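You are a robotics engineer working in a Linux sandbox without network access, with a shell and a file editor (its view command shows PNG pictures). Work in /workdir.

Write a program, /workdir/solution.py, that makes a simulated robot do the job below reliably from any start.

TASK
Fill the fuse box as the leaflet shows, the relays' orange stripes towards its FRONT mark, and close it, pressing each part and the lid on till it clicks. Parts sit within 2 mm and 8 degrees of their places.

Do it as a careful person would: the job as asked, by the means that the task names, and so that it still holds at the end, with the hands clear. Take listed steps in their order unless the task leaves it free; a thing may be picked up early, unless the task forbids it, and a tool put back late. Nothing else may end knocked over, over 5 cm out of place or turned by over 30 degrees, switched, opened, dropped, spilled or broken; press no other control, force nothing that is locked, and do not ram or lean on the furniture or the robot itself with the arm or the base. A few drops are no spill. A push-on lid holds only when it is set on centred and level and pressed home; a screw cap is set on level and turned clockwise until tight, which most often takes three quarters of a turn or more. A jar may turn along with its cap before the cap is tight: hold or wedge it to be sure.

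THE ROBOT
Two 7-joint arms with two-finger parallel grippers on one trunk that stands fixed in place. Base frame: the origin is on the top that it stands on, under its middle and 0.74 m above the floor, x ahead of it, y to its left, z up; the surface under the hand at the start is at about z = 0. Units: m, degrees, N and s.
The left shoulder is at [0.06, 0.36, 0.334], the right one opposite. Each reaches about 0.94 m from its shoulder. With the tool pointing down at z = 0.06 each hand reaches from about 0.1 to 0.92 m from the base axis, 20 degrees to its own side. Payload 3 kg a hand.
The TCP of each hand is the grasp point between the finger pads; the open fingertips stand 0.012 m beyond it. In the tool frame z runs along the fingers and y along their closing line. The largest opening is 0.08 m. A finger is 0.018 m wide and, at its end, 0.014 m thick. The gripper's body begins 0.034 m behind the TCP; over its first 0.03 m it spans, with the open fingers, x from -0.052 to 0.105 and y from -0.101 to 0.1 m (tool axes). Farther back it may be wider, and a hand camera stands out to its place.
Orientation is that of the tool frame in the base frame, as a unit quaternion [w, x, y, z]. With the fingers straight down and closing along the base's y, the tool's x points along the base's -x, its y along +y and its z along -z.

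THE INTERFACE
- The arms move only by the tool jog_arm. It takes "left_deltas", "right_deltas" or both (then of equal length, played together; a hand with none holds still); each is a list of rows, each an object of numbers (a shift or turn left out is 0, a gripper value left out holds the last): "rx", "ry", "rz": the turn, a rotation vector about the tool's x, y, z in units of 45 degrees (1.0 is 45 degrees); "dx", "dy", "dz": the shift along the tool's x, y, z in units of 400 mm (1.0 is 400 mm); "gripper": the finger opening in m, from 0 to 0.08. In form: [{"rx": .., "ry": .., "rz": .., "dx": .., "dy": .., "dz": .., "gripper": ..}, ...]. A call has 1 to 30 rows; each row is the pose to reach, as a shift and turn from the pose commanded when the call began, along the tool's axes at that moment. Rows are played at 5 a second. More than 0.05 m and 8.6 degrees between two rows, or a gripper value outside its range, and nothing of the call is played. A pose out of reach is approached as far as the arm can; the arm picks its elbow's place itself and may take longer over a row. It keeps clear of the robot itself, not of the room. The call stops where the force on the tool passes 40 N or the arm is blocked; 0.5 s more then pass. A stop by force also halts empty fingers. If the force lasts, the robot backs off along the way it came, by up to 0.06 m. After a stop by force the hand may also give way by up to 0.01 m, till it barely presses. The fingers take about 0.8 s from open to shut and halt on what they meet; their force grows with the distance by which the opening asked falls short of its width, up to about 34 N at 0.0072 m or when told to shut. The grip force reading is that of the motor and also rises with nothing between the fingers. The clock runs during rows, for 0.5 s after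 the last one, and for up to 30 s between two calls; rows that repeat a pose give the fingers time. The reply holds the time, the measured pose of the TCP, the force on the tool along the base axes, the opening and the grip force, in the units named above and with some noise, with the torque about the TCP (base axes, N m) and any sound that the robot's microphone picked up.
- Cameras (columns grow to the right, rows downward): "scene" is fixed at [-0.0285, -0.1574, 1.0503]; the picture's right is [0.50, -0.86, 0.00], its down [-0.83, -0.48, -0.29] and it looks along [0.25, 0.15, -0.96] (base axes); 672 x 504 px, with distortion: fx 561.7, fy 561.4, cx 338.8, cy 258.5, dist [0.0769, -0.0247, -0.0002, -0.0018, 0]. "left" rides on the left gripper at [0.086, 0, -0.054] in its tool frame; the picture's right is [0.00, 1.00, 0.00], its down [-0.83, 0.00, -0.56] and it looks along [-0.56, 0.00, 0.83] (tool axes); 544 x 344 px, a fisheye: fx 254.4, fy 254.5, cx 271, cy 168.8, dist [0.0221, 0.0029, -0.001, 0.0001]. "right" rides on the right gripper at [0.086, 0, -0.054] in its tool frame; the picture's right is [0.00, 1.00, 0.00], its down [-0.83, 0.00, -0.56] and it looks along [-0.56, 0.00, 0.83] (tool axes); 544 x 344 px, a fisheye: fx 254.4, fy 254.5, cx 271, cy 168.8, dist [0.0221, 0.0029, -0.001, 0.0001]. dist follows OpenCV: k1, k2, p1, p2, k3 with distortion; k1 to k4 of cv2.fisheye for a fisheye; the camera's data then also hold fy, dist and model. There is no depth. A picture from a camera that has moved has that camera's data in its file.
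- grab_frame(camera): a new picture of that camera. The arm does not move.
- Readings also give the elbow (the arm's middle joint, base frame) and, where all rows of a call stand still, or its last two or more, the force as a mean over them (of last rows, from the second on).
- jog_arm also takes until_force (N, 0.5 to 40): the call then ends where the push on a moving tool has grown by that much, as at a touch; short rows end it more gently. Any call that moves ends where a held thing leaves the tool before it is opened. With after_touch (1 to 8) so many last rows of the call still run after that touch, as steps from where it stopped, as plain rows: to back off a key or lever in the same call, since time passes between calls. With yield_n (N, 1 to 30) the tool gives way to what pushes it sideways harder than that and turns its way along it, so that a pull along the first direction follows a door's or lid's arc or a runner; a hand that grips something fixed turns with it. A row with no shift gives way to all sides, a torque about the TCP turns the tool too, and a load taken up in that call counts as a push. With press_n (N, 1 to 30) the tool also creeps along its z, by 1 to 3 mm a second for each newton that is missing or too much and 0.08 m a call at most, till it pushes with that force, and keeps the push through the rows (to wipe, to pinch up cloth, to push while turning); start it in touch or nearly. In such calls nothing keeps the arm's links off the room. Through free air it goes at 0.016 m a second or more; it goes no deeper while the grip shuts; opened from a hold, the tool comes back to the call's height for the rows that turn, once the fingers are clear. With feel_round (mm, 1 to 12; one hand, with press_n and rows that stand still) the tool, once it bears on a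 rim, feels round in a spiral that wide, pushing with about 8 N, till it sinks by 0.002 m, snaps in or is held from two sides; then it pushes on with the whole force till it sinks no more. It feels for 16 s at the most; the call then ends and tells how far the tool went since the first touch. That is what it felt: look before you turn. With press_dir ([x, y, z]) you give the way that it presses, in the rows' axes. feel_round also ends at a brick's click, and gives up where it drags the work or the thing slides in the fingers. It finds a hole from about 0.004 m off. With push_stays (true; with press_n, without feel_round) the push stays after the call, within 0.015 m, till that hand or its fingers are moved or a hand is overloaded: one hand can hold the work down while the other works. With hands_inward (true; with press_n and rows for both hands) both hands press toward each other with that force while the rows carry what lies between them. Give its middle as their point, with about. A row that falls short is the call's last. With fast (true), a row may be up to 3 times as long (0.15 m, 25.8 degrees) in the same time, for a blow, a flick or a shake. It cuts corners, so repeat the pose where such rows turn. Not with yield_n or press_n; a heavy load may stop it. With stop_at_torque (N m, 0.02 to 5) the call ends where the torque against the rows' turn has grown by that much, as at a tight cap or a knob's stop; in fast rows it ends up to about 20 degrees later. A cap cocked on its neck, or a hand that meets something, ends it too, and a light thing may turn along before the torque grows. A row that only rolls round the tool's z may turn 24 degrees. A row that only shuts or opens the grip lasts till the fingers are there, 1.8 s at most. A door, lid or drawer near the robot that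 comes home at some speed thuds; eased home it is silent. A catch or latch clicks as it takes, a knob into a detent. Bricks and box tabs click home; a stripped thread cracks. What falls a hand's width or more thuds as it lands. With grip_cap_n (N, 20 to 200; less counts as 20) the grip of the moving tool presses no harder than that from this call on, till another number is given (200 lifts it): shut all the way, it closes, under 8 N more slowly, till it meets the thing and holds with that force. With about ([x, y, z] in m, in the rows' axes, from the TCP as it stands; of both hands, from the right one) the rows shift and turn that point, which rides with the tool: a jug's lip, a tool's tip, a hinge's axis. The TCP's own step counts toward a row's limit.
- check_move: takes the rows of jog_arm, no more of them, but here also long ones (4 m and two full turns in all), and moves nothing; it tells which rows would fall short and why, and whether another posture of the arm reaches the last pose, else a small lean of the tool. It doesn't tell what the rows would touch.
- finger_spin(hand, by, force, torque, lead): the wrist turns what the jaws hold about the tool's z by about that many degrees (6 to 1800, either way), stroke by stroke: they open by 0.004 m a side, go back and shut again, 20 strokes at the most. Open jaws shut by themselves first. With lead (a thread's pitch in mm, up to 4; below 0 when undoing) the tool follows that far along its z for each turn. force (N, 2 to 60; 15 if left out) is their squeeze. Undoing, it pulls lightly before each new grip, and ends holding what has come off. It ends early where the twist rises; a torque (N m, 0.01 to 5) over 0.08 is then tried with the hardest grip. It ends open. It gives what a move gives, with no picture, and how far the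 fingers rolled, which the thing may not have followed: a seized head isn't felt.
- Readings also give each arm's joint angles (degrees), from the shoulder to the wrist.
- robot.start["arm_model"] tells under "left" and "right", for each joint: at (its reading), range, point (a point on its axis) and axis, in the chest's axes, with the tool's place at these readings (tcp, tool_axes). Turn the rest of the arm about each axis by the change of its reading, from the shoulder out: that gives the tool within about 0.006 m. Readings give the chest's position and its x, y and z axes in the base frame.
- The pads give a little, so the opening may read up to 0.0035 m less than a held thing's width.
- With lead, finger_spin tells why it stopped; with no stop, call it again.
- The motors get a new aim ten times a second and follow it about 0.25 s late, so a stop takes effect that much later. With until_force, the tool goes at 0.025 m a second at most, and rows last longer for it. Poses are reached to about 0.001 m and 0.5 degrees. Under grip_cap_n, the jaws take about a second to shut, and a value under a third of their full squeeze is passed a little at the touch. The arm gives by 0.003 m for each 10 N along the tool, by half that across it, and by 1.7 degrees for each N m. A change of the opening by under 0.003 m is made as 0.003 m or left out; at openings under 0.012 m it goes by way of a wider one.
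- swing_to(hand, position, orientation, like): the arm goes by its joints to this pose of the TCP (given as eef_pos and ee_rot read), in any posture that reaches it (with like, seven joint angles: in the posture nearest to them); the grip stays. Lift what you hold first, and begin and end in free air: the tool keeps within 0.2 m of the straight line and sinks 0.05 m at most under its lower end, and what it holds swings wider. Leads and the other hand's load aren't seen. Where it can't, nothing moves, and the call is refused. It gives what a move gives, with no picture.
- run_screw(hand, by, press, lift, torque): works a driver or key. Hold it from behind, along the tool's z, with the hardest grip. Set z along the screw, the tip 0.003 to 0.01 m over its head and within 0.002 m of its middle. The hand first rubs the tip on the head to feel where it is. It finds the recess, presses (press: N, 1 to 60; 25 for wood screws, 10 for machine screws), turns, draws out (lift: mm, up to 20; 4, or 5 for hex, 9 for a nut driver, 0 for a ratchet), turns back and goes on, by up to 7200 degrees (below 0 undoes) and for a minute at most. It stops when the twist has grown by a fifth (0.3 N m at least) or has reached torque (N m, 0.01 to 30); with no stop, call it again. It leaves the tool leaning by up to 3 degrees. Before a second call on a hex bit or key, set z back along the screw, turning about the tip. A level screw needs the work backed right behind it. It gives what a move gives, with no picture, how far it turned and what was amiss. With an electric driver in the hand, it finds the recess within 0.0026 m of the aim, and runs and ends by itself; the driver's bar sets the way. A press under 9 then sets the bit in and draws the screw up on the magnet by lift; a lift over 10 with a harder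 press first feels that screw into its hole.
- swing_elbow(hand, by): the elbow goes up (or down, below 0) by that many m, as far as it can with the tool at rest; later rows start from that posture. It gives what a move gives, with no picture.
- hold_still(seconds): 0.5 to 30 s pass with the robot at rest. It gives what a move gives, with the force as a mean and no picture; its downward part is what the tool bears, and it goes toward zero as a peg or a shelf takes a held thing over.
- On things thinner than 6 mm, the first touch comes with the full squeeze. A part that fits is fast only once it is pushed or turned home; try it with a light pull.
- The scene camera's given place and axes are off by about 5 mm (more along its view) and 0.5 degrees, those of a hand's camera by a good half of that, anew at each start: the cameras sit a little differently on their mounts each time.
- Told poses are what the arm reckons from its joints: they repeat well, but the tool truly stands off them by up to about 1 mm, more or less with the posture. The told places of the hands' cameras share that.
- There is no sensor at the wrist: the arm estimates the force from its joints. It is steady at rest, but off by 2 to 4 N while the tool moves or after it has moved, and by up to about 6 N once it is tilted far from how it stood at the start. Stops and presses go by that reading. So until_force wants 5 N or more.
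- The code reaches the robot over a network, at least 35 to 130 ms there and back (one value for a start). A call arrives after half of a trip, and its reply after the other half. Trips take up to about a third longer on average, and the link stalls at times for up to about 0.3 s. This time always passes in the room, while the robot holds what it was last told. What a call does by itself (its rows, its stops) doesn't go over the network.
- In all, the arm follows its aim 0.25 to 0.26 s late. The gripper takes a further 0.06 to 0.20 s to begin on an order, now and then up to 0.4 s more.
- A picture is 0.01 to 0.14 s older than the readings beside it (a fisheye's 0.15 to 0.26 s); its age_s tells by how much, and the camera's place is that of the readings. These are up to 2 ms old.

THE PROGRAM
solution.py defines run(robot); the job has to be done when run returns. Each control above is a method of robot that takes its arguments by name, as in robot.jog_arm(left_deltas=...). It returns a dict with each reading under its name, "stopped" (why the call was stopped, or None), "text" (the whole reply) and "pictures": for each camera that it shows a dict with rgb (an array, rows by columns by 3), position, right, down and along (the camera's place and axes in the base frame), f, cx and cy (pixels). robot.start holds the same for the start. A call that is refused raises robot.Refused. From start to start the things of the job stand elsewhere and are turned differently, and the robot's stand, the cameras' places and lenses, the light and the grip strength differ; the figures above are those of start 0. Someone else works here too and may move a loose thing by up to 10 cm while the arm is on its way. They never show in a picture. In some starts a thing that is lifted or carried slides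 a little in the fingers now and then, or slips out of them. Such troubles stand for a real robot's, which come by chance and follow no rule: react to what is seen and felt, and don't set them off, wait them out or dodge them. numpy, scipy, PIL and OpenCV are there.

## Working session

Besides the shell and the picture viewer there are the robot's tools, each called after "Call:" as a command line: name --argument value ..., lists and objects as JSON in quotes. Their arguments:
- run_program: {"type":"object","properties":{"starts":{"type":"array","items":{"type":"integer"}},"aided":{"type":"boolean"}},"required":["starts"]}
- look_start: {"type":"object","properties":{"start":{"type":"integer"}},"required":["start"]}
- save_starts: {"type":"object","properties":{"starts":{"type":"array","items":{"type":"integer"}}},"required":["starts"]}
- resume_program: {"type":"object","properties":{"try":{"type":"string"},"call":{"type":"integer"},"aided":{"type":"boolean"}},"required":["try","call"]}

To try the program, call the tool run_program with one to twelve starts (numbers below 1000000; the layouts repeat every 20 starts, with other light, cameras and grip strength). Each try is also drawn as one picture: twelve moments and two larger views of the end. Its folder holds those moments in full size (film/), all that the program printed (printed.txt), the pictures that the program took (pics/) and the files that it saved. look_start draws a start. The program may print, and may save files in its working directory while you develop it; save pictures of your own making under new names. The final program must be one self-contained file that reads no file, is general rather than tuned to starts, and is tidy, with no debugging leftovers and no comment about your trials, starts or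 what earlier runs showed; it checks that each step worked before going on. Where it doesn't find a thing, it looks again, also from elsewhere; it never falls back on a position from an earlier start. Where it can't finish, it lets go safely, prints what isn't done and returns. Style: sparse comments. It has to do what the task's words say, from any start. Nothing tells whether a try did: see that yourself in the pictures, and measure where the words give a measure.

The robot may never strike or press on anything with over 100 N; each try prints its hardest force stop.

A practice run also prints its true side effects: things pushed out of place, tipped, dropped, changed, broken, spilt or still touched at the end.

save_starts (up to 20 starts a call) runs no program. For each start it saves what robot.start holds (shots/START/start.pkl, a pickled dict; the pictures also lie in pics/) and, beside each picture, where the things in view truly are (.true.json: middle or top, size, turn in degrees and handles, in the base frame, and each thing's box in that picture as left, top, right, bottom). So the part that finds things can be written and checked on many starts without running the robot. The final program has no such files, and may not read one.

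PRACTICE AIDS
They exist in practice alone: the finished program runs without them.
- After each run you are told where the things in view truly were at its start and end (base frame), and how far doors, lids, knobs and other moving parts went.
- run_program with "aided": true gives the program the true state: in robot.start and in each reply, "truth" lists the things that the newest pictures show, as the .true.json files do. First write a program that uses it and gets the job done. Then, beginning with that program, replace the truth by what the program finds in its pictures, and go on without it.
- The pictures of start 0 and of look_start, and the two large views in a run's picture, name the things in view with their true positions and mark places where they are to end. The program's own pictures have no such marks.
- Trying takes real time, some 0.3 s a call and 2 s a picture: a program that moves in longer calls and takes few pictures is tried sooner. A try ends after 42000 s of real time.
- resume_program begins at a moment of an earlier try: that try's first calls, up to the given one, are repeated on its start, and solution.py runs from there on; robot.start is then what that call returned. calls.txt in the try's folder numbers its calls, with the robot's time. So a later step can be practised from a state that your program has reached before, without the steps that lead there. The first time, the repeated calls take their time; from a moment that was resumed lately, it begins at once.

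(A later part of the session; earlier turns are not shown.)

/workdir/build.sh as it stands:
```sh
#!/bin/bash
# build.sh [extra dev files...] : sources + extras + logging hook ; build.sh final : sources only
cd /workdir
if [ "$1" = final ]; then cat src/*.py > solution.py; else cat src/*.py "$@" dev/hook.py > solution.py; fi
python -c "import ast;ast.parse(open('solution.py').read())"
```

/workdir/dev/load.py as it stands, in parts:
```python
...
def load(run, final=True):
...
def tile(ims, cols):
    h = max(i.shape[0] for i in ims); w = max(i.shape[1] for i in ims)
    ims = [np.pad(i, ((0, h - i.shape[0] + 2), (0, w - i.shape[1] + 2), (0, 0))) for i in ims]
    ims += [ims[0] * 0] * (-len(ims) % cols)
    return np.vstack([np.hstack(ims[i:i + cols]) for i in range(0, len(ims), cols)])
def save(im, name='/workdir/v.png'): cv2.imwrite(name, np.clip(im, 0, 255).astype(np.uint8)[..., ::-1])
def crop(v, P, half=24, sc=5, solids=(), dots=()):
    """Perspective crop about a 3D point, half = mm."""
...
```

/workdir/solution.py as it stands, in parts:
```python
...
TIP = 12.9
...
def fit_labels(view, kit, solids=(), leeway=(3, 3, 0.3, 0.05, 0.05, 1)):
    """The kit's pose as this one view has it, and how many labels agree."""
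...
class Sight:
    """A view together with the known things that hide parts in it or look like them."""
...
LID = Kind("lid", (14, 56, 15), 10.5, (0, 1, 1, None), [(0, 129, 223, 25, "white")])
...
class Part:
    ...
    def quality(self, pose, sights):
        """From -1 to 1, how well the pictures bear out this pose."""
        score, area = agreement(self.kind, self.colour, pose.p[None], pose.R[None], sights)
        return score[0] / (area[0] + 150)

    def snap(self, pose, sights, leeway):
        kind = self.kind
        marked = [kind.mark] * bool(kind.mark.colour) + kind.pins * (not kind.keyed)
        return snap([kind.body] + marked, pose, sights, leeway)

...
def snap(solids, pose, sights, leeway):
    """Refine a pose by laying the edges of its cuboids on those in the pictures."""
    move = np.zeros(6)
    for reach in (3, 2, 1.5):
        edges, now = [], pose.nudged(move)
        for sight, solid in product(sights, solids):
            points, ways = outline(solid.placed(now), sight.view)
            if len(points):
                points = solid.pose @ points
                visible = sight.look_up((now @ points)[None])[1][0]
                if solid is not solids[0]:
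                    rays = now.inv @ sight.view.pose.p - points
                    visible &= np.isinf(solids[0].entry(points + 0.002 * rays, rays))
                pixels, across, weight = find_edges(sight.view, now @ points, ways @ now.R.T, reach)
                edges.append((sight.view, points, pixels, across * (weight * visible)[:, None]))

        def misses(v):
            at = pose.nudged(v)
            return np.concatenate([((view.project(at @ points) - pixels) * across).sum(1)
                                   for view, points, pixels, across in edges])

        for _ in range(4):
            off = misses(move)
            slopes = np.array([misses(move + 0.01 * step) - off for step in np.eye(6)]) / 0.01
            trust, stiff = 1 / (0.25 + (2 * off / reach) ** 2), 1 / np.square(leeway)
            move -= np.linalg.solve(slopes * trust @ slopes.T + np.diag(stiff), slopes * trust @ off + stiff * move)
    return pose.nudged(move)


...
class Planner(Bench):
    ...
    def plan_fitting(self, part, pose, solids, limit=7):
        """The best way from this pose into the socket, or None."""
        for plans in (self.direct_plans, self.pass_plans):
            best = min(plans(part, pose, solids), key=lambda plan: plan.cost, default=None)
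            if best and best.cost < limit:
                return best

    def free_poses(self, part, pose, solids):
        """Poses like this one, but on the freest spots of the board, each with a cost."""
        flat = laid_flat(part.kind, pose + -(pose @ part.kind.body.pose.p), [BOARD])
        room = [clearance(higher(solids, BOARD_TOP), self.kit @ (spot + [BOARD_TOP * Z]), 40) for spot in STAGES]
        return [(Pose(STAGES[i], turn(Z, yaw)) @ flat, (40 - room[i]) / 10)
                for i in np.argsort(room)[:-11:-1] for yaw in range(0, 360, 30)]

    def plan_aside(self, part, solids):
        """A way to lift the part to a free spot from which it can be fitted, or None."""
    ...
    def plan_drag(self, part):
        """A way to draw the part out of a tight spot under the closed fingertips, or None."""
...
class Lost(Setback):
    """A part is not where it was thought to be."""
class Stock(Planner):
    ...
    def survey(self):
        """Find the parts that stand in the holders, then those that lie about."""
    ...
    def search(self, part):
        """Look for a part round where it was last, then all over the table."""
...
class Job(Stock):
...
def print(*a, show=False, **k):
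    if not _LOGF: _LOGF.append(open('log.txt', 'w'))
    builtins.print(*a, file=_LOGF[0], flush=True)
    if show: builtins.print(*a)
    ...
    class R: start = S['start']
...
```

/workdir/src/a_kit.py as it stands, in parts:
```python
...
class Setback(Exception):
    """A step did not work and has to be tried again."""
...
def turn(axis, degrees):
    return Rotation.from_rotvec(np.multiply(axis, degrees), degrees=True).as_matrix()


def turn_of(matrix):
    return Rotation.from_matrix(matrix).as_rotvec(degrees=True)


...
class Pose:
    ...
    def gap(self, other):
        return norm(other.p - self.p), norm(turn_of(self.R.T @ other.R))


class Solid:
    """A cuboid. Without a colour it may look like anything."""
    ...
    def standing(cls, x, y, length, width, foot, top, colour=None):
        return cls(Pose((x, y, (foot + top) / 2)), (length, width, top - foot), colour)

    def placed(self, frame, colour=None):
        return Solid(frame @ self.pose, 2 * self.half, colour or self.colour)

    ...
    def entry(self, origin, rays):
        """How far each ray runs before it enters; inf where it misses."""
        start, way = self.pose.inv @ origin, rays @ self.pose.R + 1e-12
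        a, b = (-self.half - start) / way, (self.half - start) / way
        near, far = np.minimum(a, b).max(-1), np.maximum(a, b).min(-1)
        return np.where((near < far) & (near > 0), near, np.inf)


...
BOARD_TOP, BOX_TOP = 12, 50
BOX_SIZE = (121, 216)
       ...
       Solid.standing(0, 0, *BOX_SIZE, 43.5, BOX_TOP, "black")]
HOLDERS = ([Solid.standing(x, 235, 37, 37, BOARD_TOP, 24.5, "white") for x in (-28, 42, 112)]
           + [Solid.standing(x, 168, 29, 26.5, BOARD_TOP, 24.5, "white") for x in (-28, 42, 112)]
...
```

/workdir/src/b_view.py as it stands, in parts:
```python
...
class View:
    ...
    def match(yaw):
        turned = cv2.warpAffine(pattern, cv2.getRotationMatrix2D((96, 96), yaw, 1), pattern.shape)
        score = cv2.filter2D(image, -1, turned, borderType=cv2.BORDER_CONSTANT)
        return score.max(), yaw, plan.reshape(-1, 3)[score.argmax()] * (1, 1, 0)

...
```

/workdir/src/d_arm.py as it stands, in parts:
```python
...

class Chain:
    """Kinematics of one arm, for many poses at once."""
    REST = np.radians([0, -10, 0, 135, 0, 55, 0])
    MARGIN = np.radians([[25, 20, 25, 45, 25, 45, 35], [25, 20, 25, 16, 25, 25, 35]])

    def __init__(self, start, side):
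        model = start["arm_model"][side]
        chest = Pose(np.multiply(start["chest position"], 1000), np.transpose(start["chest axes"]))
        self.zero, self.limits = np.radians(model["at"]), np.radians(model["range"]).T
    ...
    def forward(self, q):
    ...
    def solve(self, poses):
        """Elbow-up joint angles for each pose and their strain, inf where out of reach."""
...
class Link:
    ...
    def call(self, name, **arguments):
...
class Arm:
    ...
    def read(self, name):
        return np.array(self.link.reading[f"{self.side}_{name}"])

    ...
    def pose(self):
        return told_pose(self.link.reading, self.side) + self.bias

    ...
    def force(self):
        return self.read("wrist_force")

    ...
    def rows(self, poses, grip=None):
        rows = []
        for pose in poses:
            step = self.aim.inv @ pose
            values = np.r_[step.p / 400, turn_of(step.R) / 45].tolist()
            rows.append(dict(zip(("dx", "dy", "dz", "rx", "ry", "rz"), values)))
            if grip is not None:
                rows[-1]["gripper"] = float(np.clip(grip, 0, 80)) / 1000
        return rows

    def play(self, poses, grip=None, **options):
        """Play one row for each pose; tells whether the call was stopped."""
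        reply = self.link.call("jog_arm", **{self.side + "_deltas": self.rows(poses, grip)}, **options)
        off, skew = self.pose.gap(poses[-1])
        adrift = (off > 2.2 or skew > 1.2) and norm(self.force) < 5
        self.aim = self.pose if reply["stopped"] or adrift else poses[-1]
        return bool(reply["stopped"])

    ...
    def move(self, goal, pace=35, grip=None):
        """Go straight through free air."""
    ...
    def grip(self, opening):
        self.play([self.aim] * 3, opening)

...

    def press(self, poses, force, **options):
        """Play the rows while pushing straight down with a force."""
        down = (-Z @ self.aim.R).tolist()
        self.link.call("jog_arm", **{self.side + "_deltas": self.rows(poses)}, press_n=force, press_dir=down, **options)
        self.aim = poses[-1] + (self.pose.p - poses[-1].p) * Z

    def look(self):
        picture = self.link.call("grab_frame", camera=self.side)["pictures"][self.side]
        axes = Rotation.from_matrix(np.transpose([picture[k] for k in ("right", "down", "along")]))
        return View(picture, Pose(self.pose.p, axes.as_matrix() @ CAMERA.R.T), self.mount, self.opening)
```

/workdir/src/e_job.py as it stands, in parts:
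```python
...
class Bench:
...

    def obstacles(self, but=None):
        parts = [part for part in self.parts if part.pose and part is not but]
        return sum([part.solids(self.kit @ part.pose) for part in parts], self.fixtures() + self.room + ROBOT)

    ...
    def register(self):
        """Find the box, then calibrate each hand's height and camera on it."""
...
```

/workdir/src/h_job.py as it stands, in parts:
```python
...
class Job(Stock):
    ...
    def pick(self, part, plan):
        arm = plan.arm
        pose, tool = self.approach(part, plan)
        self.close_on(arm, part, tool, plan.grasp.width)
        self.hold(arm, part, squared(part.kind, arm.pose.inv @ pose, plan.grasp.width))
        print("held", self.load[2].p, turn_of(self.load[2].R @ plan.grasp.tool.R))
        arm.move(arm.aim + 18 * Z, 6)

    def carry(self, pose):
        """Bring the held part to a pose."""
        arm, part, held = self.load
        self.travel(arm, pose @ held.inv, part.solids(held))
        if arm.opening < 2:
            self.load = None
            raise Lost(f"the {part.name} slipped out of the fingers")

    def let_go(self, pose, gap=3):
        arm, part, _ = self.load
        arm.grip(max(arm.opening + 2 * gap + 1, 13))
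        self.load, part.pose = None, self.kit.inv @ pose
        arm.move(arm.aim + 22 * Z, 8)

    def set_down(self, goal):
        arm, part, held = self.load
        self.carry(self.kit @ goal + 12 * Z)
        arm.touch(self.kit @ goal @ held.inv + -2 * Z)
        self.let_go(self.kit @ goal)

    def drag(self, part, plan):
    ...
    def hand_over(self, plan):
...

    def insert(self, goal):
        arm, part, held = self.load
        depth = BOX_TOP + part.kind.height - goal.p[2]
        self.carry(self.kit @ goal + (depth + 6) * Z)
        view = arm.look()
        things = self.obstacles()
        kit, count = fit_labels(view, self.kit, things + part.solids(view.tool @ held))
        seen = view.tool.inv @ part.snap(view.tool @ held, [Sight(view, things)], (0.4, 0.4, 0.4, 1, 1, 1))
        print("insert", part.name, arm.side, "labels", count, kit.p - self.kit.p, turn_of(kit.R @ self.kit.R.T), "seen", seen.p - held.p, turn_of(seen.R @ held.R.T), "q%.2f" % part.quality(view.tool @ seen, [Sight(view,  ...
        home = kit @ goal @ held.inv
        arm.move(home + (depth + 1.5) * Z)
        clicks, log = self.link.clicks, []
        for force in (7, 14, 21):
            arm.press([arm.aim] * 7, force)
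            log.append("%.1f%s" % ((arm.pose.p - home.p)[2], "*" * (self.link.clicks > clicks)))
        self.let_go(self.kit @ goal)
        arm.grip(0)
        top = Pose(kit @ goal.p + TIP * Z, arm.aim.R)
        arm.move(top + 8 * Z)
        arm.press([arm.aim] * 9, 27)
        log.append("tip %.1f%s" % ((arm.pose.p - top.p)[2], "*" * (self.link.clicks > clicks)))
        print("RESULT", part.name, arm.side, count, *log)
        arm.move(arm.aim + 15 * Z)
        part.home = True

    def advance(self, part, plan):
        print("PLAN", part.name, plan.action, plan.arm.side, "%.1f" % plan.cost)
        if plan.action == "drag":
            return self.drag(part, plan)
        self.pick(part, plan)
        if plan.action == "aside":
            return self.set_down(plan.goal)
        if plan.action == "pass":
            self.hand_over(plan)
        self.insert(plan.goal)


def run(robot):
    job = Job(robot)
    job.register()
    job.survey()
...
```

```bash
cd /workdir && python - <<'E'
s=open('src/d_arm.py').read()
s=s.replace('''        for pose in poses:
            step = self.aim.inv @ pose''','''        for pose, opening in zip(poses, np.broadcast_to(grip, len(poses))):
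            step = self.aim.inv @ pose''')
s=s.replace('''            if grip is not None:
                rows[-1]["gripper"] = float(np.clip(grip, 0, 80)) / 1000''','''            if opening is not None:
                rows[-1]["gripper"] = float(np.clip(opening, 0, 80)) / 1000''')
s=s.replace("self.play([self.aim] * 3, opening)","self.play([self.aim] * 2, opening)")
a=s.index("    def press("); b=s.index("    def look(")
s=s[:a]+'''    def press(self, poses, force):
        """Play the rows while pushing straight down with a force. The aim ends as deep as the arm gives."""
        down = (-Z @ self.aim.R).tolist()
        self.link.call("jog_arm", **{self.side + "_deltas": self.rows(poses)}, press_n=force, press_dir=down)
        self.aim = poses[-1] + (self.pose.p - poses[-1].p - GIVE * max(self.force[2], 0)) * Z

    def wiggle(self, radius, force, twist=0, rows=12):
        """Press while going round in a small circle."""
        angles = np.arange(rows) * np.pi / 4
        circle = [Pose(self.aim.p + radius * (np.cos(a) * X + np.sin(a) * Y), turn(Z, twist * np.sin(1.5 * a)) @ self.aim.R)
                  for a in angles]
        self.press(circle + [self.aim] * 2, force)

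'''+s[b:]
s=s.replace('''class Chain:''','''GIVE = 0.32  # mm for each newton along the tool


class Chain:''')
open('src/d_arm.py','w').write(s)

s=open('src/h_job.py').read()
a=s.index("    def let_go("); b=s.index("    def set_down(")
s=s[:a]+'''    def let_go(self, pose):
        arm, part, _ = self.load
        eased = arm.aim + (arm.pose.p - arm.aim.p) * Z
        opening = max(arm.opening + 7, 13)
        arm.play([eased] * 2 + [eased + rise * Z for rise in (0, 4, 11, 18, 18)], [None] * 2 + [opening] * 5)
        self.load, part.pose = None, self.kit.inv @ pose

'''+s[b:]
a=s.index("    def insert(")
s=s[:a]+'''    def insert(self, goal):
        arm, part, held = self.load
        depth = BOX_TOP + part.kind.height - goal.p[2]
        self.carry(self.kit @ goal + (depth + 6) * Z)
        view = arm.look()
        things = self.obstacles()
        kit, count = fit_labels(view, self.kit, things + part.solids(view.tool @ held)[:1 if part.kind is LID else 3])
        sight = Sight(view, things)
        seen = view.tool.inv @ part.snap(view.tool @ held, [sight], (0.4, 0.4, 0.4, 1, 1, 1))
        print("insert", part.name, arm.side, "labels", count, kit.p - self.kit.p, turn_of(kit.R @ self.kit.R.T), "seen", seen.p - held.p, turn_of(seen.R @ held.R.T), "q%.2f" % part.quality(view.tool @ seen, [sight]))
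        home = kit @ goal @ held.inv
        arm.move(home + (depth + 2) * Z)
        clicks, log = self.link.clicks, []

        def note(tag, pose):
            log.append("%s%.1f%s" % (tag, (arm.pose.p - pose.p)[2], "*" * (self.link.clicks - clicks)))
            return (arm.pose.p - pose.p)[2]

        if part.kind is LID:
            arm.press([arm.aim] * 6, 6)
            for radius in (1.2, 1.8, 2.4, 3):
                if note("l", home) < 1.5:
                    break
                arm.wiggle(radius, 6, 0.5, 16)
        else:
            arm.press([arm.aim] * int(depth / 3), 10)
            note("a", home)
        arm.press([arm.aim] * 6, 20)
        note("b", home)
        for radius in (1.2, 2):
            if self.link.clicks == clicks:
                arm.wiggle(radius, 18)
                note("w", home)
        self.let_go(self.kit @ goal + max(0, (arm.pose.p - home.p)[2]) * Z)
        arm.grip(0)
        top = Pose(kit @ goal.p + TIP * Z, arm.aim.R)
        arm.press([top + (arm.aim.p - top.p) * Z] * 9, 28)
        for radius in (1.2, 2):
            if note("t", top) > 1 or self.link.clicks == clicks:
                arm.wiggle(radius, 28)
            else:
                break
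        part.home = self.link.clicks > clicks and note("e", top) < 1.2
        print("RESULT", part.name, arm.side, count, *log)
        arm.move(arm.aim + 22 * Z)
        if part.home:
            part.pose = goal

    def plan(self, part, solids):
        plan = self.plan_fitting(part, part.pose, solids) or self.plan_aside(part, solids) or self.plan_drag(part)
        if not plan:
            raise Lost(f"no way to take the {part.name}")
        return plan

    def advance(self, part, plan):
        print("PLAN", part.name, plan.action, plan.arm.side, "%.1f" % plan.cost)
        if plan.action == "drag":
            return self.drag(part, plan)
        self.pick(part, plan)
        if plan.action == "aside":
            return self.set_down(plan.goal)
        if plan.action == "pass":
            self.hand_over(plan)
        self.insert(plan.goal)

    def recover(self, part):
        """Come clear after a setback, put down what is held, and look for the part."""
        for arm in self.arms:
            arm.aim = arm.pose
            if arm.pose.gap(arm.home)[0] > 10:
                with suppress(Setback):
                    arm.move(arm.aim @ Pose(-30 * Z), 8)
        if self.load:
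            arm, _, held = self.load
            goals = [goal for goal, _ in self.free_poses(part, self.kit.inv @ arm.pose @ held, self.obstacles())]
            strain = self.strain(arm, [self.kit @ goal @ held.inv + 10 * Z for goal in goals], 40)
            self.set_down(goals[strain.round(1).argmin()])
        self.search(part)

    def persist(self, part, step):
        """Repeat a step for a part until it reports success, recovering from setbacks."""
        trouble = None if part.pose else "unseen"
        for _ in range(8):
            try:
                if trouble:
                    self.recover(part)
                    trouble = None
                if step(part):
                    return
            except Setback as setback:
                trouble = setback
                print("SETBACK", setback, show=True)
        raise Setback(f"the {part.name} could not be fitted ({trouble})")

    def make_room(self, part):
        """Move a lying part that could not be taken once the box fills up."""
        earlier = self.parts[:self.parts.index(part)]
        solids = self.obstacles(but=part, gone=earlier) + [FILLED_BOX.placed(self.kit)]
        if part.pose.R[2, 2] > 0.95 or self.plan_fitting(part, part.pose, solids):
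            return True
        self.advance(part, self.plan(part, solids + self.obstacles(but=part)))

    def fit(self, part):
        if not part.home:
            self.advance(part, self.plan(part, self.obstacles(but=part)))
        return part.home


def run(robot):
    job = Job(robot)
    job.register()
    job.survey()
    for part in job.parts:
        if not part.home:
            job.persist(part, job.make_room)
    for part in job.parts:
        job.persist(part, job.fit)
'''
open('src/h_job.py','w').write(s)
s=open('src/e_job.py').read()
s=s.replace("def obstacles(self, but=None):","def obstacles(self, but=None, gone=()):").replace("if part.pose and part is not but]","if part.pose and part not in (but, *gone)]")
open('src/e_job.py','w').write(s)
s=open('src/a_kit.py').read()
s=s.replace("HOLDERS = (","FILLED_BOX = Solid.standing(0, 0, *BOX_SIZE, BOARD_TOP, 64)\nHOLDERS = (")
open('src/a_kit.py','w').write(s)
E
cat > dev/loose.py <<'E'


def run(robot):
    job = Job(robot)
    job.register()
    job.survey()
    loose = [p for p in job.parts if not p.pose or p.pose.R[2, 2] < 0.999 or p.pose.R[0, 0] < 0.99]
    for part in loose:
        job.persist(part, job.make_room)
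    for part in loose + job.parts[-1:] * (len(loose) < 2):
        job.persist(part, job.fit)
E
./build.sh dev/loose.py; sed -i "s/for _ in range(8):\n            try/XX/" solution.py; python - <<'E'
s=open('/workdir/solution.py').read()
s=s.replace("        for _ in range(8):\n            try:","        for _ in range(4):\n            try:")
open('/workdir/solution.py','w').write(s)
E
```

```text
(no output)
```

Call:
run_program --starts '[104,114,103]' --aided true

```text
start 104: the program ran to its end; ended at 251 s after 124 calls; force stops 1, the hardest at 44 N; side effects: none; picture: runs/020_start104/film.png
truly, at the start (base frame, m): black cube relay middle [0.347, 0.175, 0.031], turned -90.0 degrees; grey cube relay middle [0.417, 0.175, 0.031], turned -90.0 degrees; black cube relay middle [0.277, 0.175, 0.031], turned -90.0 degrees; blue micro relay middle [0.417, 0.108, 0.031], turned -90.0 degrees; white micro relay middle [0.277, 0.108, 0.031], turned -90.0 degrees; blue micro relay middle [0.347, 0.108, 0.031], turned -90.0 degrees; green cartridge fuse middle [0.464, -0.227, 0.018], turned -32.0 degrees; pink cartridge fuse middle [0.432, -0.22, 0.023], turned -90.0 degrees; yellow cartridge fuse middle [0.482, -0.288, 0.023], turned -90.0 degrees; blue cartridge fuse middle [0.432, -0.31, 0.023], turned -90.0 degrees; red cartridge fuse middle [0.432, -0.265, 0.023], turned -90.0 degrees; red blade fuse middle [0.352, -0.248, 0.023], turned -90.0 degrees; blue blade fuse middle [0.277, -0.284, 0.023], turned -90.0 degrees; orange blade fuse middle [0.352, -0.32, 0.023], turned -90.0 degrees; yellow blade fuse middle [0.277, -0.212, 0.023], turned -90.0 degrees; red blade fuse middle [0.277, -0.32, 0.023], turned -90.0 degrees
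truly, at the end (base frame, m): black cube relay middle [0.347, 0.175, 0.031], turned -90.0 degrees; grey cube relay middle [0.417, 0.175, 0.031], turned -90.0 degrees; black cube relay middle [0.277, 0.175, 0.031], turned -90.0 degrees; blue micro relay middle [0.417, 0.108, 0.031], turned -90.0 degrees; white micro relay middle [0.277, 0.108, 0.031], turned -90.0 degrees; blue micro relay middle [0.347, 0.108, 0.031], turned -90.0 degrees; green cartridge fuse middle [0.307, 0.026, 0.052], turned 90.0 degrees; pink cartridge fuse middle [0.432, -0.22, 0.023], turned -90.0 degrees; yellow cartridge fuse middle [0.482, -0.288, 0.023], turned -90.0 degrees; blue cartridge fuse middle [0.432, -0.31, 0.023], turned -90.0 degrees; red cartridge fuse middle [0.432, -0.265, 0.023], turned -90.0 degrees; red blade fuse middle [0.352, -0.248, 0.023], turned -90.0 degrees; blue blade fuse middle [0.277, -0.284, 0.023], turned -90.0 degrees; orange blade fuse middle [0.352, -0.32, 0.023], turned -90.0 degrees; yellow blade fuse middle [0.277, -0.212, 0.023], turned -90.0 degrees; red blade fuse middle [0.277, -0.32, 0.023], turned -90.0 degrees
real 317 cpu 28 views 29

start 114: the program ran to its end; ended at 393 s after 187 calls; force stops 0; side effects: none; picture: runs/020_start114/film.png
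truly, at the start (base frame, m): black cube relay middle [0.347, 0.175, 0.031], turned -90.0 degrees; grey cube relay middle [0.417, 0.175, 0.031], turned -90.0 degrees; black cube relay middle [0.277, 0.175, 0.031], turned -90.0 degrees; blue micro relay middle [0.417, 0.108, 0.031], turned -90.0 degrees; white micro relay middle [0.277, 0.108, 0.031], turned -90.0 degrees; blue micro relay middle [0.347, 0.108, 0.031], turned -90.0 degrees; green cartridge fuse middle [0.482, -0.242, 0.023], turned -90.0 degrees; pink cartridge fuse middle [0.432, -0.22, 0.023], turned -90.0 degrees; yellow cartridge fuse middle [0.482, -0.288, 0.023], turned -90.0 degrees; blue cartridge fuse middle [0.432, -0.31, 0.023], turned -90.0 degrees; red cartridge fuse middle [0.432, -0.265, 0.023], turned -90.0 degrees; red blade fuse middle [0.352, -0.248, 0.023], turned -90.0 degrees; blue blade fuse middle [0.277, -0.284, 0.023], turned -90.0 degrees; orange blade fuse middle [0.352, -0.32, 0.023], turned -90.0 degrees; yellow blade fuse middle [0.277, -0.212, 0.023], turned -90.0 degrees; red blade fuse middle [0.277, -0.32, 0.023], turned -90.0 degrees
truly, at the end (base frame, m): black cube relay middle [0.347, 0.175, 0.031], turned -90.0 degrees; grey cube relay middle [0.417, 0.175, 0.031], turned -90.0 degrees; black cube relay middle [0.277, 0.175, 0.031], turned -90.0 degrees; blue micro relay middle [0.417, 0.108, 0.031], turned -90.0 degrees; white micro relay middle [0.277, 0.108, 0.031], turned -90.0 degrees; blue micro relay middle [0.347, 0.108, 0.031], turned -90.0 degrees; pink cartridge fuse middle [0.432, -0.22, 0.023], turned -90.0 degrees; blue cartridge fuse middle [0.432, -0.31, 0.023], turned -90.0 degrees; red cartridge fuse middle [0.432, -0.265, 0.023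], turned -90.0 degrees; red blade fuse middle [0.352, -0.248, 0.023], turned -90.0 degrees; blue blade fuse middle [0.277, -0.284, 0.023], turned -90.0 degrees; orange blade fuse middle [0.352, -0.32, 0.023], turned -90.0 degrees; yellow blade fuse middle [0.277, -0.212, 0.023], turned -90.0 degrees; red blade fuse middle [0.277, -0.32, 0.023], turned -90.0 degrees; green blade fuse middle [0.352, -0.212, 0.023], turned -90.0 degrees; brown blade fuse middle [0.277, -0.248, 0.023], turned -90.0 degrees
SETBACK the blue blade fuse is not where it was seen
SETBACK the right hand was stopped on its way
SETBACK the blue blade fuse slipped out of the fingers
Traceback (most recent call last):
  File "solution.py", line 1580, in run
    try: _run(robot)
  File "solution.py", line 1497, in run
    job.persist(part, job.fit)
  File "solution.py", line 1462, in persist
    raise Setback(f"the {part.name} could not be fitted ({trouble})")
<run_path>.Setback: the blue blade fuse could not be fitted (the blue blade fuse slipped out of the fingers)

real 501 cpu 45 views 42

start 103: the program ran to its end; ended at 390 s after 158 calls; force stops 0; side effects: none; picture: runs/020_start103/film.png
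truly, at the start (base frame, m): black cube relay middle [0.297, 0.225, 0.031], turned -90.0 degrees; grey cube relay middle [0.367, 0.225, 0.031], turned -90.0 degrees; black cube relay middle [0.227, 0.225, 0.031], turned -90.0 degrees; blue micro relay middle [0.382, 0.189, 0.02], turned 119.0 degrees; white micro relay middle [0.227, 0.158, 0.031], turned -90.0 degrees; blue micro relay middle [0.277, 0.186, 0.02], turned -153.0 degrees; green cartridge fuse middle [0.432, -0.192, 0.023], turned -90.0 degrees; pink cartridge fuse middle [0.382, -0.17, 0.023], turned -90.0 degrees; yellow cartridge fuse middle [0.432, -0.238, 0.023], turned -90.0 degrees; blue cartridge fuse middle [0.382, -0.26, 0.023], turned -90.0 degrees; red cartridge fuse middle [0.382, -0.215, 0.023], turned -90.0 degrees; red blade fuse middle [0.302, -0.198, 0.023], turned -90.0 degrees; blue blade fuse middle [0.227, -0.234, 0.023], turned -90.0 degrees; orange blade fuse middle [0.302, -0.27, 0.023], turned -90.0 degrees; yellow blade fuse middle [0.224, -0.145, 0.015], turned 153.0 degrees; red blade fuse middle [0.227, -0.27, 0.023], turned -90.0 degrees
truly, at the end (base frame, m): black cube relay middle [0.297, 0.226, 0.031], turned -90.0 degrees; grey cube relay middle [0.367, 0.226, 0.031], turned -90.0 degrees; black cube relay middle [0.227, 0.226, 0.031], turned -90.0 degrees; blue micro relay middle [0.425, 0.153, 0.02], turned 167.0 degrees; white micro relay middle [0.227, 0.159, 0.031], turned -90.0 degrees; blue micro relay middle [0.437, 0.224, 0.02], turned 168.0 degrees; green cartridge fuse middle [0.432, -0.191, 0.023], turned -90.0 degrees; pink cartridge fuse middle [0.382, -0.169, 0.023], turned -90.0 degrees; yellow cartridge fuse middle [0.432, -0.237, 0.023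], turned -90.0 degrees; blue cartridge fuse middle [0.381, -0.259, 0.023], turned -90.0 degrees; red cartridge fuse middle [0.382, -0.214, 0.023], turned -90.0 degrees; red blade fuse middle [0.302, -0.197, 0.023], turned -90.0 degrees; blue blade fuse middle [0.227, -0.233, 0.023], turned -90.0 degrees; orange blade fuse middle [0.302, -0.269, 0.023], turned -90.0 degrees; yellow blade fuse middle [0.229, -0.14, 0.015], turned 170.0 degrees; red blade fuse middle [0.226, -0.268, 0.023], turned -90.0 degrees
SETBACK no way to take the yellow blade fuse
SETBACK no way to take the yellow blade fuse
SETBACK no way to take the yellow blade fuse
Traceback (most recent call last):
  File "solution.py", line 1580, in run
    try: _run(robot)
  File "solution.py", line 1495, in run
    job.persist(part, job.make_room)
  File "solution.py", line 1462, in persist
    raise Setback(f"the {part.name} could not be fitted ({trouble})")
<run_path>.Setback: the yellow blade fuse could not be fitted (no way to take the yellow blade fuse)

real 515 cpu 166 views 39
```

```bash
cd /workdir && cat > dev/lg.sh <<'E'
#!/bin/bash
# lg.sh RUN : summary ; lg.sh RUN FROM TO : calls in that range
f=/workdir/runs/$1/log.txt
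if [ -z "$2" ]; then grep -v "^  [0-9]\|^kit\|^CHECK\|^  File\|^    " $f | sed 's/array(//g; s/  */ /g; s/\[ /[/g; s/ \]/]/g' | cut -c1-190
else awk -v a=$2 -v b=$3 '/^  [0-9]+ /{n=$1} n>=a && n<=b' $f | sed 's/array(//g; s/  */ /g; s/\[ /[/g; s/ \]/]/g' | { [ -n "$4" ] && cat || sed 's/J\[[^]]*\]//'; } | cut -c1-200; fi
E
chmod +x dev/lg.sh; dev/lg.sh 020_start104; grep CHECK runs/020_start104/log.txt; dev/lg.sh 020_start104 106 124
```

```text
find green cartridge fuse 12 [3283] ([151.68, -176.88, 18.]), [-0.55, -0.84, 0.]), [0., -0., -1.]))
PLAN green cartridge fuse pass left 2.3
measure green cartridge fuse q0.94 rough [0.78 1.16 0.3] [0.02 0.02 -1.73] fine [0.8 0.11 -1.15] [-0.26 -0.21 0.83]
held [-16.51 -0. 13.65] [-0. -0.06 0.]
measure green cartridge fuse q0.76 rough [0.79 1.92 0.1] [-1.5 2. 0.47] fine [0.61 1.86 0.49] [0.71 -0.05 0.32]
insert green cartridge fuse right labels 3 [0.03 -0.23 0.01] [0.03 -0. -0.13] seen [0.13 0.11 0.24] [0.21 1.68 -0.17] q0.82
RESULT green cartridge fuse right 3 a5.7 b0.3* t-0.7* e-0.7*
PLAN black lid fit left 0.8
measure black lid q0.82 rough [0.28 0.88 -0.64] [-0.03 0.17 1.27] fine [-0.34 -0. -1.21] [0.07 -0.1 -0.18]
held [0.38 0. 1.91] [0. -0.08 -0.]
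insert black lid left labels 3 [0.66 0.62 0.09] [-0. -0. -0.25] seen [-0.56 0.41 0.44] [0.12 -0.26 -0.09] q0.37
RESULT black lid left 3 l1.4 b-0.8* t0.4* e0.4*
real 317 cpu 28 views 29
CHECK 0 survey call 33
CHECK 1 advance green cartridge fuse call 65
CHECK 2 hand_over call 78
CHECK 3 insert call 93
CHECK 4 advance black lid call 103
CHECK 5 insert call 113
 106 view 26
 107 227s l jog6 p[460.5 -59.5 98.8] r[-0.1 0.3 -90.] F[0 -1 0] w22.9  
 108 228s l jog2 p[460.3 -60.2 85.4] r[-0.1 0.3 -90.] F[0 0 1] w22.9  
 109 view 27
measure black lid q0.82 rough [0.28 0.88 -0.64] [-0.03 0.17 1.27] fine [-0.34 -0. -1.21] [0.07 -0.1 -0.18]
 110 229s l jog2 p[460. -60. 67.7] r[-0.1 0.3 -90.] F[1 0 1] w22.9  
 111 232s l jog11 p[460.2 -59.9 52.1] r[-0.1 0.3 -90.] F[0 0 1] w22.9  
 112 233s l jog2 p[460.1 -59.8 52.1] r[-0.1 0.3 -90.] F[-1 1 3] w13.7  
held [0.38 0. 1.91] [0. -0.08 -0.]
 113 235s l jog5 p[460.4 -60. 70.5] r[-0.1 0.3 -90.] F[0 -1 -2] w13.7  
CHECK 5 insert call 113
 114 237s l jog6 p[459.7 -59.1 117.6] r[-0.1 0.3 -90.] F[1 -1 -3] w13.7  
 115 239s l jog9 p[305.3 -60.9 117.2] r[-0.1 0.3 -90.] F[0 -1 -2] w13.7  
 116 240s l jog2 p[305.1 -60.3 97.3] r[-0.1 0.3 -90.] F[1 0 -1] w13.7  
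 117 view 28
insert black lid left labels 3 [0.66 0.62 0.09] [-0. -0. -0.25] seen [-0.56 0.41 0.44] [0.12 -0.26 -0.09] q0.37
 118 242s l jog2 p[306. -59.7 93.2] r[-0.1 0.3 -90.] F[-1 -1 -1] w13.7  
 119 243s l jog6 p[306. -59.2 86.3] r[-0.1 0.3 -90.] F[1 -1 -1] w13.7  
 120 245s l jog6 p[305.5 -59.7 84.1] r[0.1 0.3 -90.] F[-1 7 19] w13.7  ['heard: snap']
 121 247s l jog7 p[306.1 -59.7 101.8] r[-0. 0.1 -90.] F[2 1 -1] w20.7  
 122 248s l jog2 p[306.1 -59.7 101.7] r[-0. 0.1 -90.] F[2 1 -1] w0.0  
 123 250s l jog9 p[305.7 -59.8 96.3] r[0.1 0.1 -90.2] F[1 0 1] w10.0  stopped in row 3 (left hand): the force on the tool passed its limit at 44 N (the readings are from after the 
RESULT black lid left 3 l1.4 b-0.8* t0.4* e0.4*
 124 250s l jog2 p[305.9 -59.8 118.3] r[-0. 0.1 -90.] F[1 1 -1] w0.0  
real 317 cpu 28 views 29
```

```bash
cd /workdir && dev/lg.sh 020_start114; grep CHECK runs/020_start114/log.txt; echo; dev/lg.sh 020_start103 | tail -12
```

```text
find blue blade fuse 12 [2770] ([62.08, -237.26, 14.5]), [-0.47, 0.89, -0.]), [0.89, 0.47, 0.]))
PLAN blue blade fuse drag left 0.0
measure blue blade fuse q0.84 rough [0.17 0.19 0.68] [-0.97 -0.8 1.72] fine [0.36 0.09 -0.17] [-1.41 1.1 0.59]
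find blue blade fuse 4 [2000] ([84.26, -230.71, 14.5]), [-0.47, 0.88, 0.]), [0.88, 0.47, -0.]))
PLAN blue blade fuse aside left 1.7
measure blue blade fuse q0.82 rough [0.31 0.29 -0.02] [-0.95 -1.36 1.73] fine [0.61 -0.38 -1.45] [-1.68 -1.41 1.29]
held [6.21 -0. 12.12] [-0. 0. -0.]
PLAN blue blade fuse pass right 3.6
measure blue blade fuse q0.84 rough [-0.46 0.1 -0.41] [-0.31 0.43 -0.97] fine [-0.64 -0.46 -1.63] [-1.31 2.15 -0.5]
held [-16.78 -0. 12.2] [0. -0. 0.]
measure blue blade fuse q0.70 rough [0.34 -0.89 1.25] [0.04 1.36 -5.01] fine [0.05 -0.6 1.] [-0.94 1.61 -2.76]
insert blue blade fuse left labels 13 [0.07 0.05 0.11] [0.01 0.01 -0.07] seen [0.15 0.17 0.06] [-0.11 -0.1 0.01] q0.61
RESULT blue blade fuse left 13 a8.1 b6.7 w6.4 w5.7 t3.4 t2.5
PLAN blue blade fuse fit left 1.0
measure blue blade fuse q0.60 rough [3.01 -0.24 3.18] [-3.4 0.42 1.89] fine [3.02 -1.22 2.57] [1.63 0.77 0.22]
SETBACK the blue blade fuse is not where it was seen
find blue blade fuse 4 [1525] ([-37.11, -95.42, 50.]), [0., 0., -1.]), [1. , -0.02, -0.]))
PLAN blue blade fuse pass right 2.9
measure blue blade fuse q0.67 rough [-0.32 -0.18 1.72] [-3.32 0.69 -3.3] fine [-0.06 -0.43 1.63] [-1.43 0.6 0.12]
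held [-5.73 0. 21.11] [-0. -0.17 0.]
SETBACK the right hand was stopped on its way
SETBACK the blue blade fuse slipped out of the fingers
Traceback (most recent call last):
<run_path>.Setback: the blue blade fuse could not be fitted (the blue blade fuse slipped out of the fingers)

real 501 cpu 45 views 42
CHECK 0 survey call 32
CHECK 1 advance blue blade fuse call 63
CHECK 2 advance blue blade fuse call 90
CHECK 3 advance blue blade fuse call 106
CHECK 4 hand_over call 119
CHECK 5 insert call 134
CHECK 6 advance blue blade fuse call 149
CHECK 7 advance blue blade fuse call 170
CHECK 8 hand_over call 183

PLAN yellow blade fuse drag left 0.0
measure yellow blade fuse q0.83 rough [0.06 0.48 1.24] [0.06 -0.19 0.31] fine [0.22 0.37 0.06] [-0.37 -0.43 0.07]
find yellow blade fuse 4 [1826] ([-17.47, -128.82, 14.5]), [0.99, 0.14, 0.]), [-0.14, 0.99, -0.]))
SETBACK no way to take the yellow blade fuse
find yellow blade fuse 4 [1798] ([-17.44, -128.88, 14.5]), [0.99, 0.14, 0.]), [-0.14, 0.99, -0.]))
SETBACK no way to take the yellow blade fuse
find yellow blade fuse 4 [1810] ([-17.43, -128.88, 14.5]), [0.99, 0.14, -0.]), [-0.14, 0.99, -0.]))
SETBACK no way to take the yellow blade fuse
Traceback (most recent call last):
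<run_path>.Setback: the yellow blade fuse could not be fitted (no way to take the yellow blade fuse)

real 515 cpu 166 views 39
```

```bash
cd /workdir && dev/lg.sh 020_start114 119 160; cat > /tmp/t.py <<'E'
exec(open('/workdir/dev/load.py').read())
L,vs=load('020_start114')
for v in vs:
    if 120<v.entry['call']<170:
        print(v.index,v.entry['call'],[(t.get('middle'),t.get('turned',t.get('turn'))) for t in v.truth if 'blue blade' in t['name']] if v.truth else None)
print(vs[-1].truth[0])
sel=[v for v in vs if 120<v.entry['call']<160]
ims=[crop(v,v.tool@np.array([0,0,z]),32,4) for v,z in zip(sel,(0,0,14,40,40,40))][2:]
ims=[crop(sel[0],sel[0].tool@np.array([55,0,62]),32,4),crop(sel[1],sel[1].tool@np.array([0,0,44]),32,4),crop(sel[2],sel[2].tool@np.array([0,0,18]),32,4)]+[crop(v,Pose(*L['kit'])@np.array([-37.5,-94.5,55]),32,4) for v in sel[3:5]]
save(tile(ims,5))
E
python /tmp/t.py
```

```text
 119 254s r jog5 p[490. 154.5 41.] r[-0.2 -0. -152.5] F[0 0 -3] w17.6  
CHECK 4 hand_over call 119
 120 256s r jog6 p[489.1 154.5 89.7] r[-0.2 -0. -152.5] F[-1 0 0] w17.6  
 121 262s r jog25 p[493.3 -90.7 410.4] r[60.9 -3.8 66.2] F[1 2 -2] w17.6  
 122 265s l jog13 p[517.3 103.2 439.8] r[-43.2 38. 15.8] F[2 2 -2] w12.6  
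 123 267s r jog7 p[447.5 -20. 356.9] r[60.7 -3.9 66.2] F[1 1 -2] w17.6  
 124 269s l jog8 p[518.5 40.1 355.3] r[-43.1 38. 15.6] F[1 3 -1] w12.6  
 125 view 31
 126 271s l jog6 p[467.5 27.8 381.4] r[-43.1 38. 15.6] F[3 1 -2] w12.6  
 127 view 32
measure blue blade fuse q0.70 rough [0.34 -0.89 1.25] [0.04 1.36 -5.01] fine [0.05 -0.6 1.] [-0.94 1.61 -2.76]
 128 273s l jog2 p[461.8 15.6 372.9] r[-43. 40.7 13.3] F[2 3 -2] w12.6  
 129 276s l jog11 p[454.1 4.9 364.6] r[-43. 40.7 13.3] F[3 3 -1] w12.6  
 130 277s l jog2 p[454.2 4.7 364.7] r[-43. 40.8 13.6] F[4 1 0] w3.6  
 131 278s r jog2 p[447.5 -19.6 356.5] r[60.6 -3.9 66.3] F[2 2 -1] w24.6  
 132 279s r jog3 p[454.3 -30.4 364.4] r[60.5 -3.9 66.1] F[2 0 -2] w24.6  
 133 281s r jog8 p[504.5 -107.4 424.4] r[60.6 -3.9 66.2] F[1 1 -1] w24.6  
 134 285s r jog17 p[430.2 -359.8 519.7] r[0.1 0.1 0.2] F[1 -1 0] w24.6  
CHECK 5 insert call 134
 135 289s l jog15 p[268.4 -154.2 103.] r[-0.1 0.2 -0.2] F[3 2 0] w3.6  
 136 290s l jog2 p[268.4 -154.2 82.5] r[-0.1 0.2 -0.2] F[1 0 2] w3.6  
 137 view 33
insert blue blade fuse left labels 13 [0.07 0.05 0.11] [0.01 0.01 -0.07] seen [0.15 0.17 0.06] [-0.11 -0.1 0.01] q0.61
 138 291s l jog2 p[268.6 -154.2 78.5] r[-0.1 0.2 -0.2] F[0 0 2] w3.6  
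 139 292s l jog3 p[268.7 -154.5 74.1] r[-0.1 0.2 -0.2] F[-1 1 5] w3.6  
 140 294s l jog6 p[268.7 -155.1 72.7] r[-0.2 0. -0.2] F[-2 4 19] w3.6  
 141 298s l jog14 p[268.7 -155.5 72.4] r[-0.2 0. -0.1] F[-2 5 20] w3.6  
 142 301s l jog14 p[268.2 -155.6 71.7] r[-0.2 0. -0.1] F[-2 5 20] w3.6  
 143 303s l jog7 p[268.5 -153.9 88.5] r[-0.2 0. -0.2] F[0 1 -2] w13.6  
 144 304s l jog2 p[268.6 -153.9 88.4] r[0.1 0.1 -0.2] F[0 1 -1] w0.0  
 145 307s l jog9 p[268.9 -157.4 74.4] r[-0.5 -0.2 -0.1] F[-2 5 27] w0.0  
 146 310s l jog14 p[269. -155.9 73.5] r[-0.2 -0.1 -0.1] F[-2 7 28] w0.0  
 147 314s l jog14 p[268.8 -155.7 73.2] r[-0.2 -0.3 -0.1] F[-2 8 30] w0.0  
RESULT blue blade fuse left 13 a8.1 b6.7 w6.4 w5.7 t3.4 t2.5
 148 314s l jog2 p[268. -154. 82.9] r[0.1 0.1 -0.2] F[1 1 -2] w0.0  
 149 316s l jog2 p[268.1 -155. 85.7] r[0.1 0.1 -0.2] F[1 1 -2] w0.0  
CHECK 6 advance blue blade fuse call 149
PLAN blue blade fuse fit left 1.0
 150 317s l jog2 p[268.1 -155.1 88.7] r[0.1 0.1 -0.2] F[0 2 -2] w0.0  
 151 323s l jog30 p[212.8 -154.8 115.4] r[0. 0.2 180.] F[1 0 0] w13.0  
 152 view 34
 153 325s l jog6 p[268.4 -155. 115.5] r[-0. -0.2 -179.9] F[0 0 -1] w13.0  
 154 326s l jog2 p[268.1 -154.4 102.6] r[-0. -0.4 -179.9] F[0 0 0] w13.0  
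 155 view 35
measure blue blade fuse q0.60 rough [3.01 -0.24 3.18] [-3.4 0.42 1.89] fine [3.02 -1.22 2.57] [1.63 0.77 0.22]
SETBACK the blue blade fuse is not where it was seen
 156 328s l jog5 p[267.9 -154.3 132.4] r[-0. -0.2 -179.9] F[0 0 -1] w13.0  
 157 329s l jog2 p[267.6 -154.4 139.] r[-0. -0.2 -179.9] F[0 1 -1] w13.0  
 158 332s l swi0 p[268.4 -155.1 138.9] r[0.1 0.3 -90.] F[0 0 -1] w13.0  
 159 334s l jog2 p[268.2 -155.1 138.7] r[0.1 0.3 -90.1] F[0 0 -1] w80.0  
 160 334s l jog2 p[267.9 -154. 120.1] r[0.1 0.3 -90.1] F[0 0 1] w80.0  
31 125 [(None, None)]
32 127 [(None, None)]
33 137 [(None, None)]
34 152 [(None, None)]
35 155 [(None, None)]
36 161 [(None, None)]
37 163 [(None, None)]
38 168 [(None, None)]
{'name': 'black cube relay', 'centre': [0.347, 0.175, 0.031], 'size': [0.028, 0.028, 0.036], 'yaw': -90.0, 'tilt': 0, 'foot_top_z': [0.014, 0.049]}
```

View /workdir/v.png

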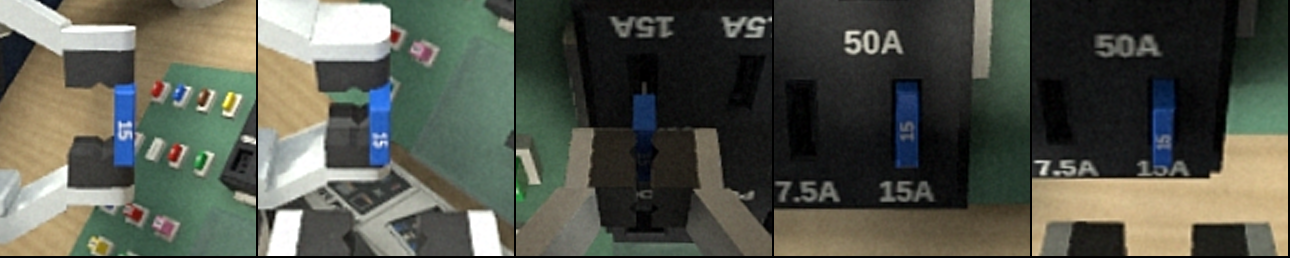

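```bash
cd /workdir && cat > /tmp/t.py <<'E'
exec(open('/workdir/dev/load.py').read())
L,vs=load('020_start114')
for v in vs:
    if 105<v.entry['call']<175:
        print(v.index,v.entry['call'],[(t['centre'],t['yaw'],t['tilt'],t['foot_top_z']) for t in v.truth if 'blue blade' in t['name'] and t['centre'][1]>-0.25],v.tool.p)
print([t for t in vs[33].truth if 'box' in t['name']], L['kit'][0])
# compliance coupling
import re
for run in ('019_start105','020_start114','020_start104'):
    L=pickle.load(open('runs/%s/log.pkl'%run,'rb')); st=L['states'][0]['start']
    ch={s[0]:Chain(st,s) for s in ('left','right')}
    seen=set()
    for l in open('runs/%s/log.txt'%run):
        m=re.match(r'  (\d+) \d+s (.) jog\d+ p\[(.*?)\] r.*F\[(.*?)\] w(\S+) J\[(.*?)\]',l)
        if m:
            F=np.array(m[4].split(),float); q=np.radians(np.array(m[6].split(),float))
            if F[2]>18:
                at,_,pts,ax=ch[m[2]].forward(q[None]); J=np.cross(ax,at[:,None]-pts)[0]; C=J.T@J
                print(run[:3],m[1],m[2],F,'w',m[5],'Cz',(C[:,2]/C[2,2]),'%.0f'%(C[2,2]/1e3),'locked F',(np.linalg.solve(C,Z)/np.linalg.solve(C,Z)[2]*F[2])[:2])
E
python /tmp/t.py
```

```text
29 112 [] [441.6 129.7  85.2]
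30 115 [] [490.4 155.   57.8]
31 125 [] [518.42  40.59 355.3 ]
32 127 [] [467.42  28.29 381.4 ]
33 137 [] [ 268.32 -153.71   82.5 ]
34 152 [] [ 212.72 -154.31  115.4 ]
35 155 [] [ 268.02 -153.91  102.6 ]
36 161 [] [ 267.82 -153.51  120.1 ]
37 163 [] [ 267.72 -154.01  120.  ]
38 168 [] [ 267.72 -153.91  120.  ]
39 170 [] [ 268.52 -154.11  119.6 ]
[] [305.61 -59.69   0.  ]
019 153 r [-3. -5. 20.] w 27.1 Cz [0.57 0.82 1.  ] 288 locked F [ -7.42 -12.26]
019 159 r [-6. -7. 29.] w 0.0 Cz [0.56 0.79 1.  ] 302 locked F [-11.48 -18.25]
019 243 r [-4. -5. 20.] w 14.1 Cz [0.97 0.88 1.  ] 184 locked F [-7.77 -8.17]
019 249 r [-3. -4. 27.] w 0.0 Cz [0.95 0.84 1.  ] 194 locked F [-11.28 -11.37]
019 337 l [-2.  7. 20.] w 11.0 Cz [ 0.72 -0.99  1.  ] 209 locked F [-6.49 10.04]
019 343 l [-3.  7. 28.] w 0.0 Cz [ 0.75 -0.99  1.  ] 202 locked F [-9.35 13.73]
019 424 l [-2.  5. 20.] w 4.0 Cz [ 0.58 -1.17  1.  ] 189 locked F [-4.9 10. ]
019 430 l [-5.  4. 27.] w 0.0 Cz [ 0.58 -1.15  1.  ] 192 locked F [-6.76 13.74]
020 140 l [-2.  4. 19.] w 3.6 Cz [ 0.32 -0.73  1.  ] 417 locked F [-6.42 15.6 ]
020 141 l [-2.  5. 20.] w 3.6 Cz [ 0.32 -0.73  1.  ] 417 locked F [-6.75 16.42]
020 142 l [-2.  5. 20.] w 3.6 Cz [ 0.32 -0.73  1.  ] 417 locked F [-6.75 16.42]
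020 145 l [-2.  5. 27.] w 0.0 Cz [ 0.31 -0.71  1.  ] 434 locked F [-9.43 22.9 ]
020 146 l [-2.  7. 28.] w 0.0 Cz [ 0.32 -0.73  1.  ] 417 locked F [-9.46 22.99]
020 147 l [-2.  8. 30.] w 0.0 Cz [ 0.32 -0.73  1.  ] 417 locked F [-10.13  24.63]
020 99 r [-6. -6. 21.] w 10.7 Cz [0.65 0.82 1.  ] 264 locked F [ -7.88 -12.21]
020 102 r [-5. -9. 28.] w 0.0 Cz [0.64 0.79 1.  ] 272 locked F [-10.89 -16.73]
020 120 l [-1.  7. 19.] w 13.7 Cz [ 0.59 -0.77  1.  ] 270 locked F [-7.16 12.38]
```

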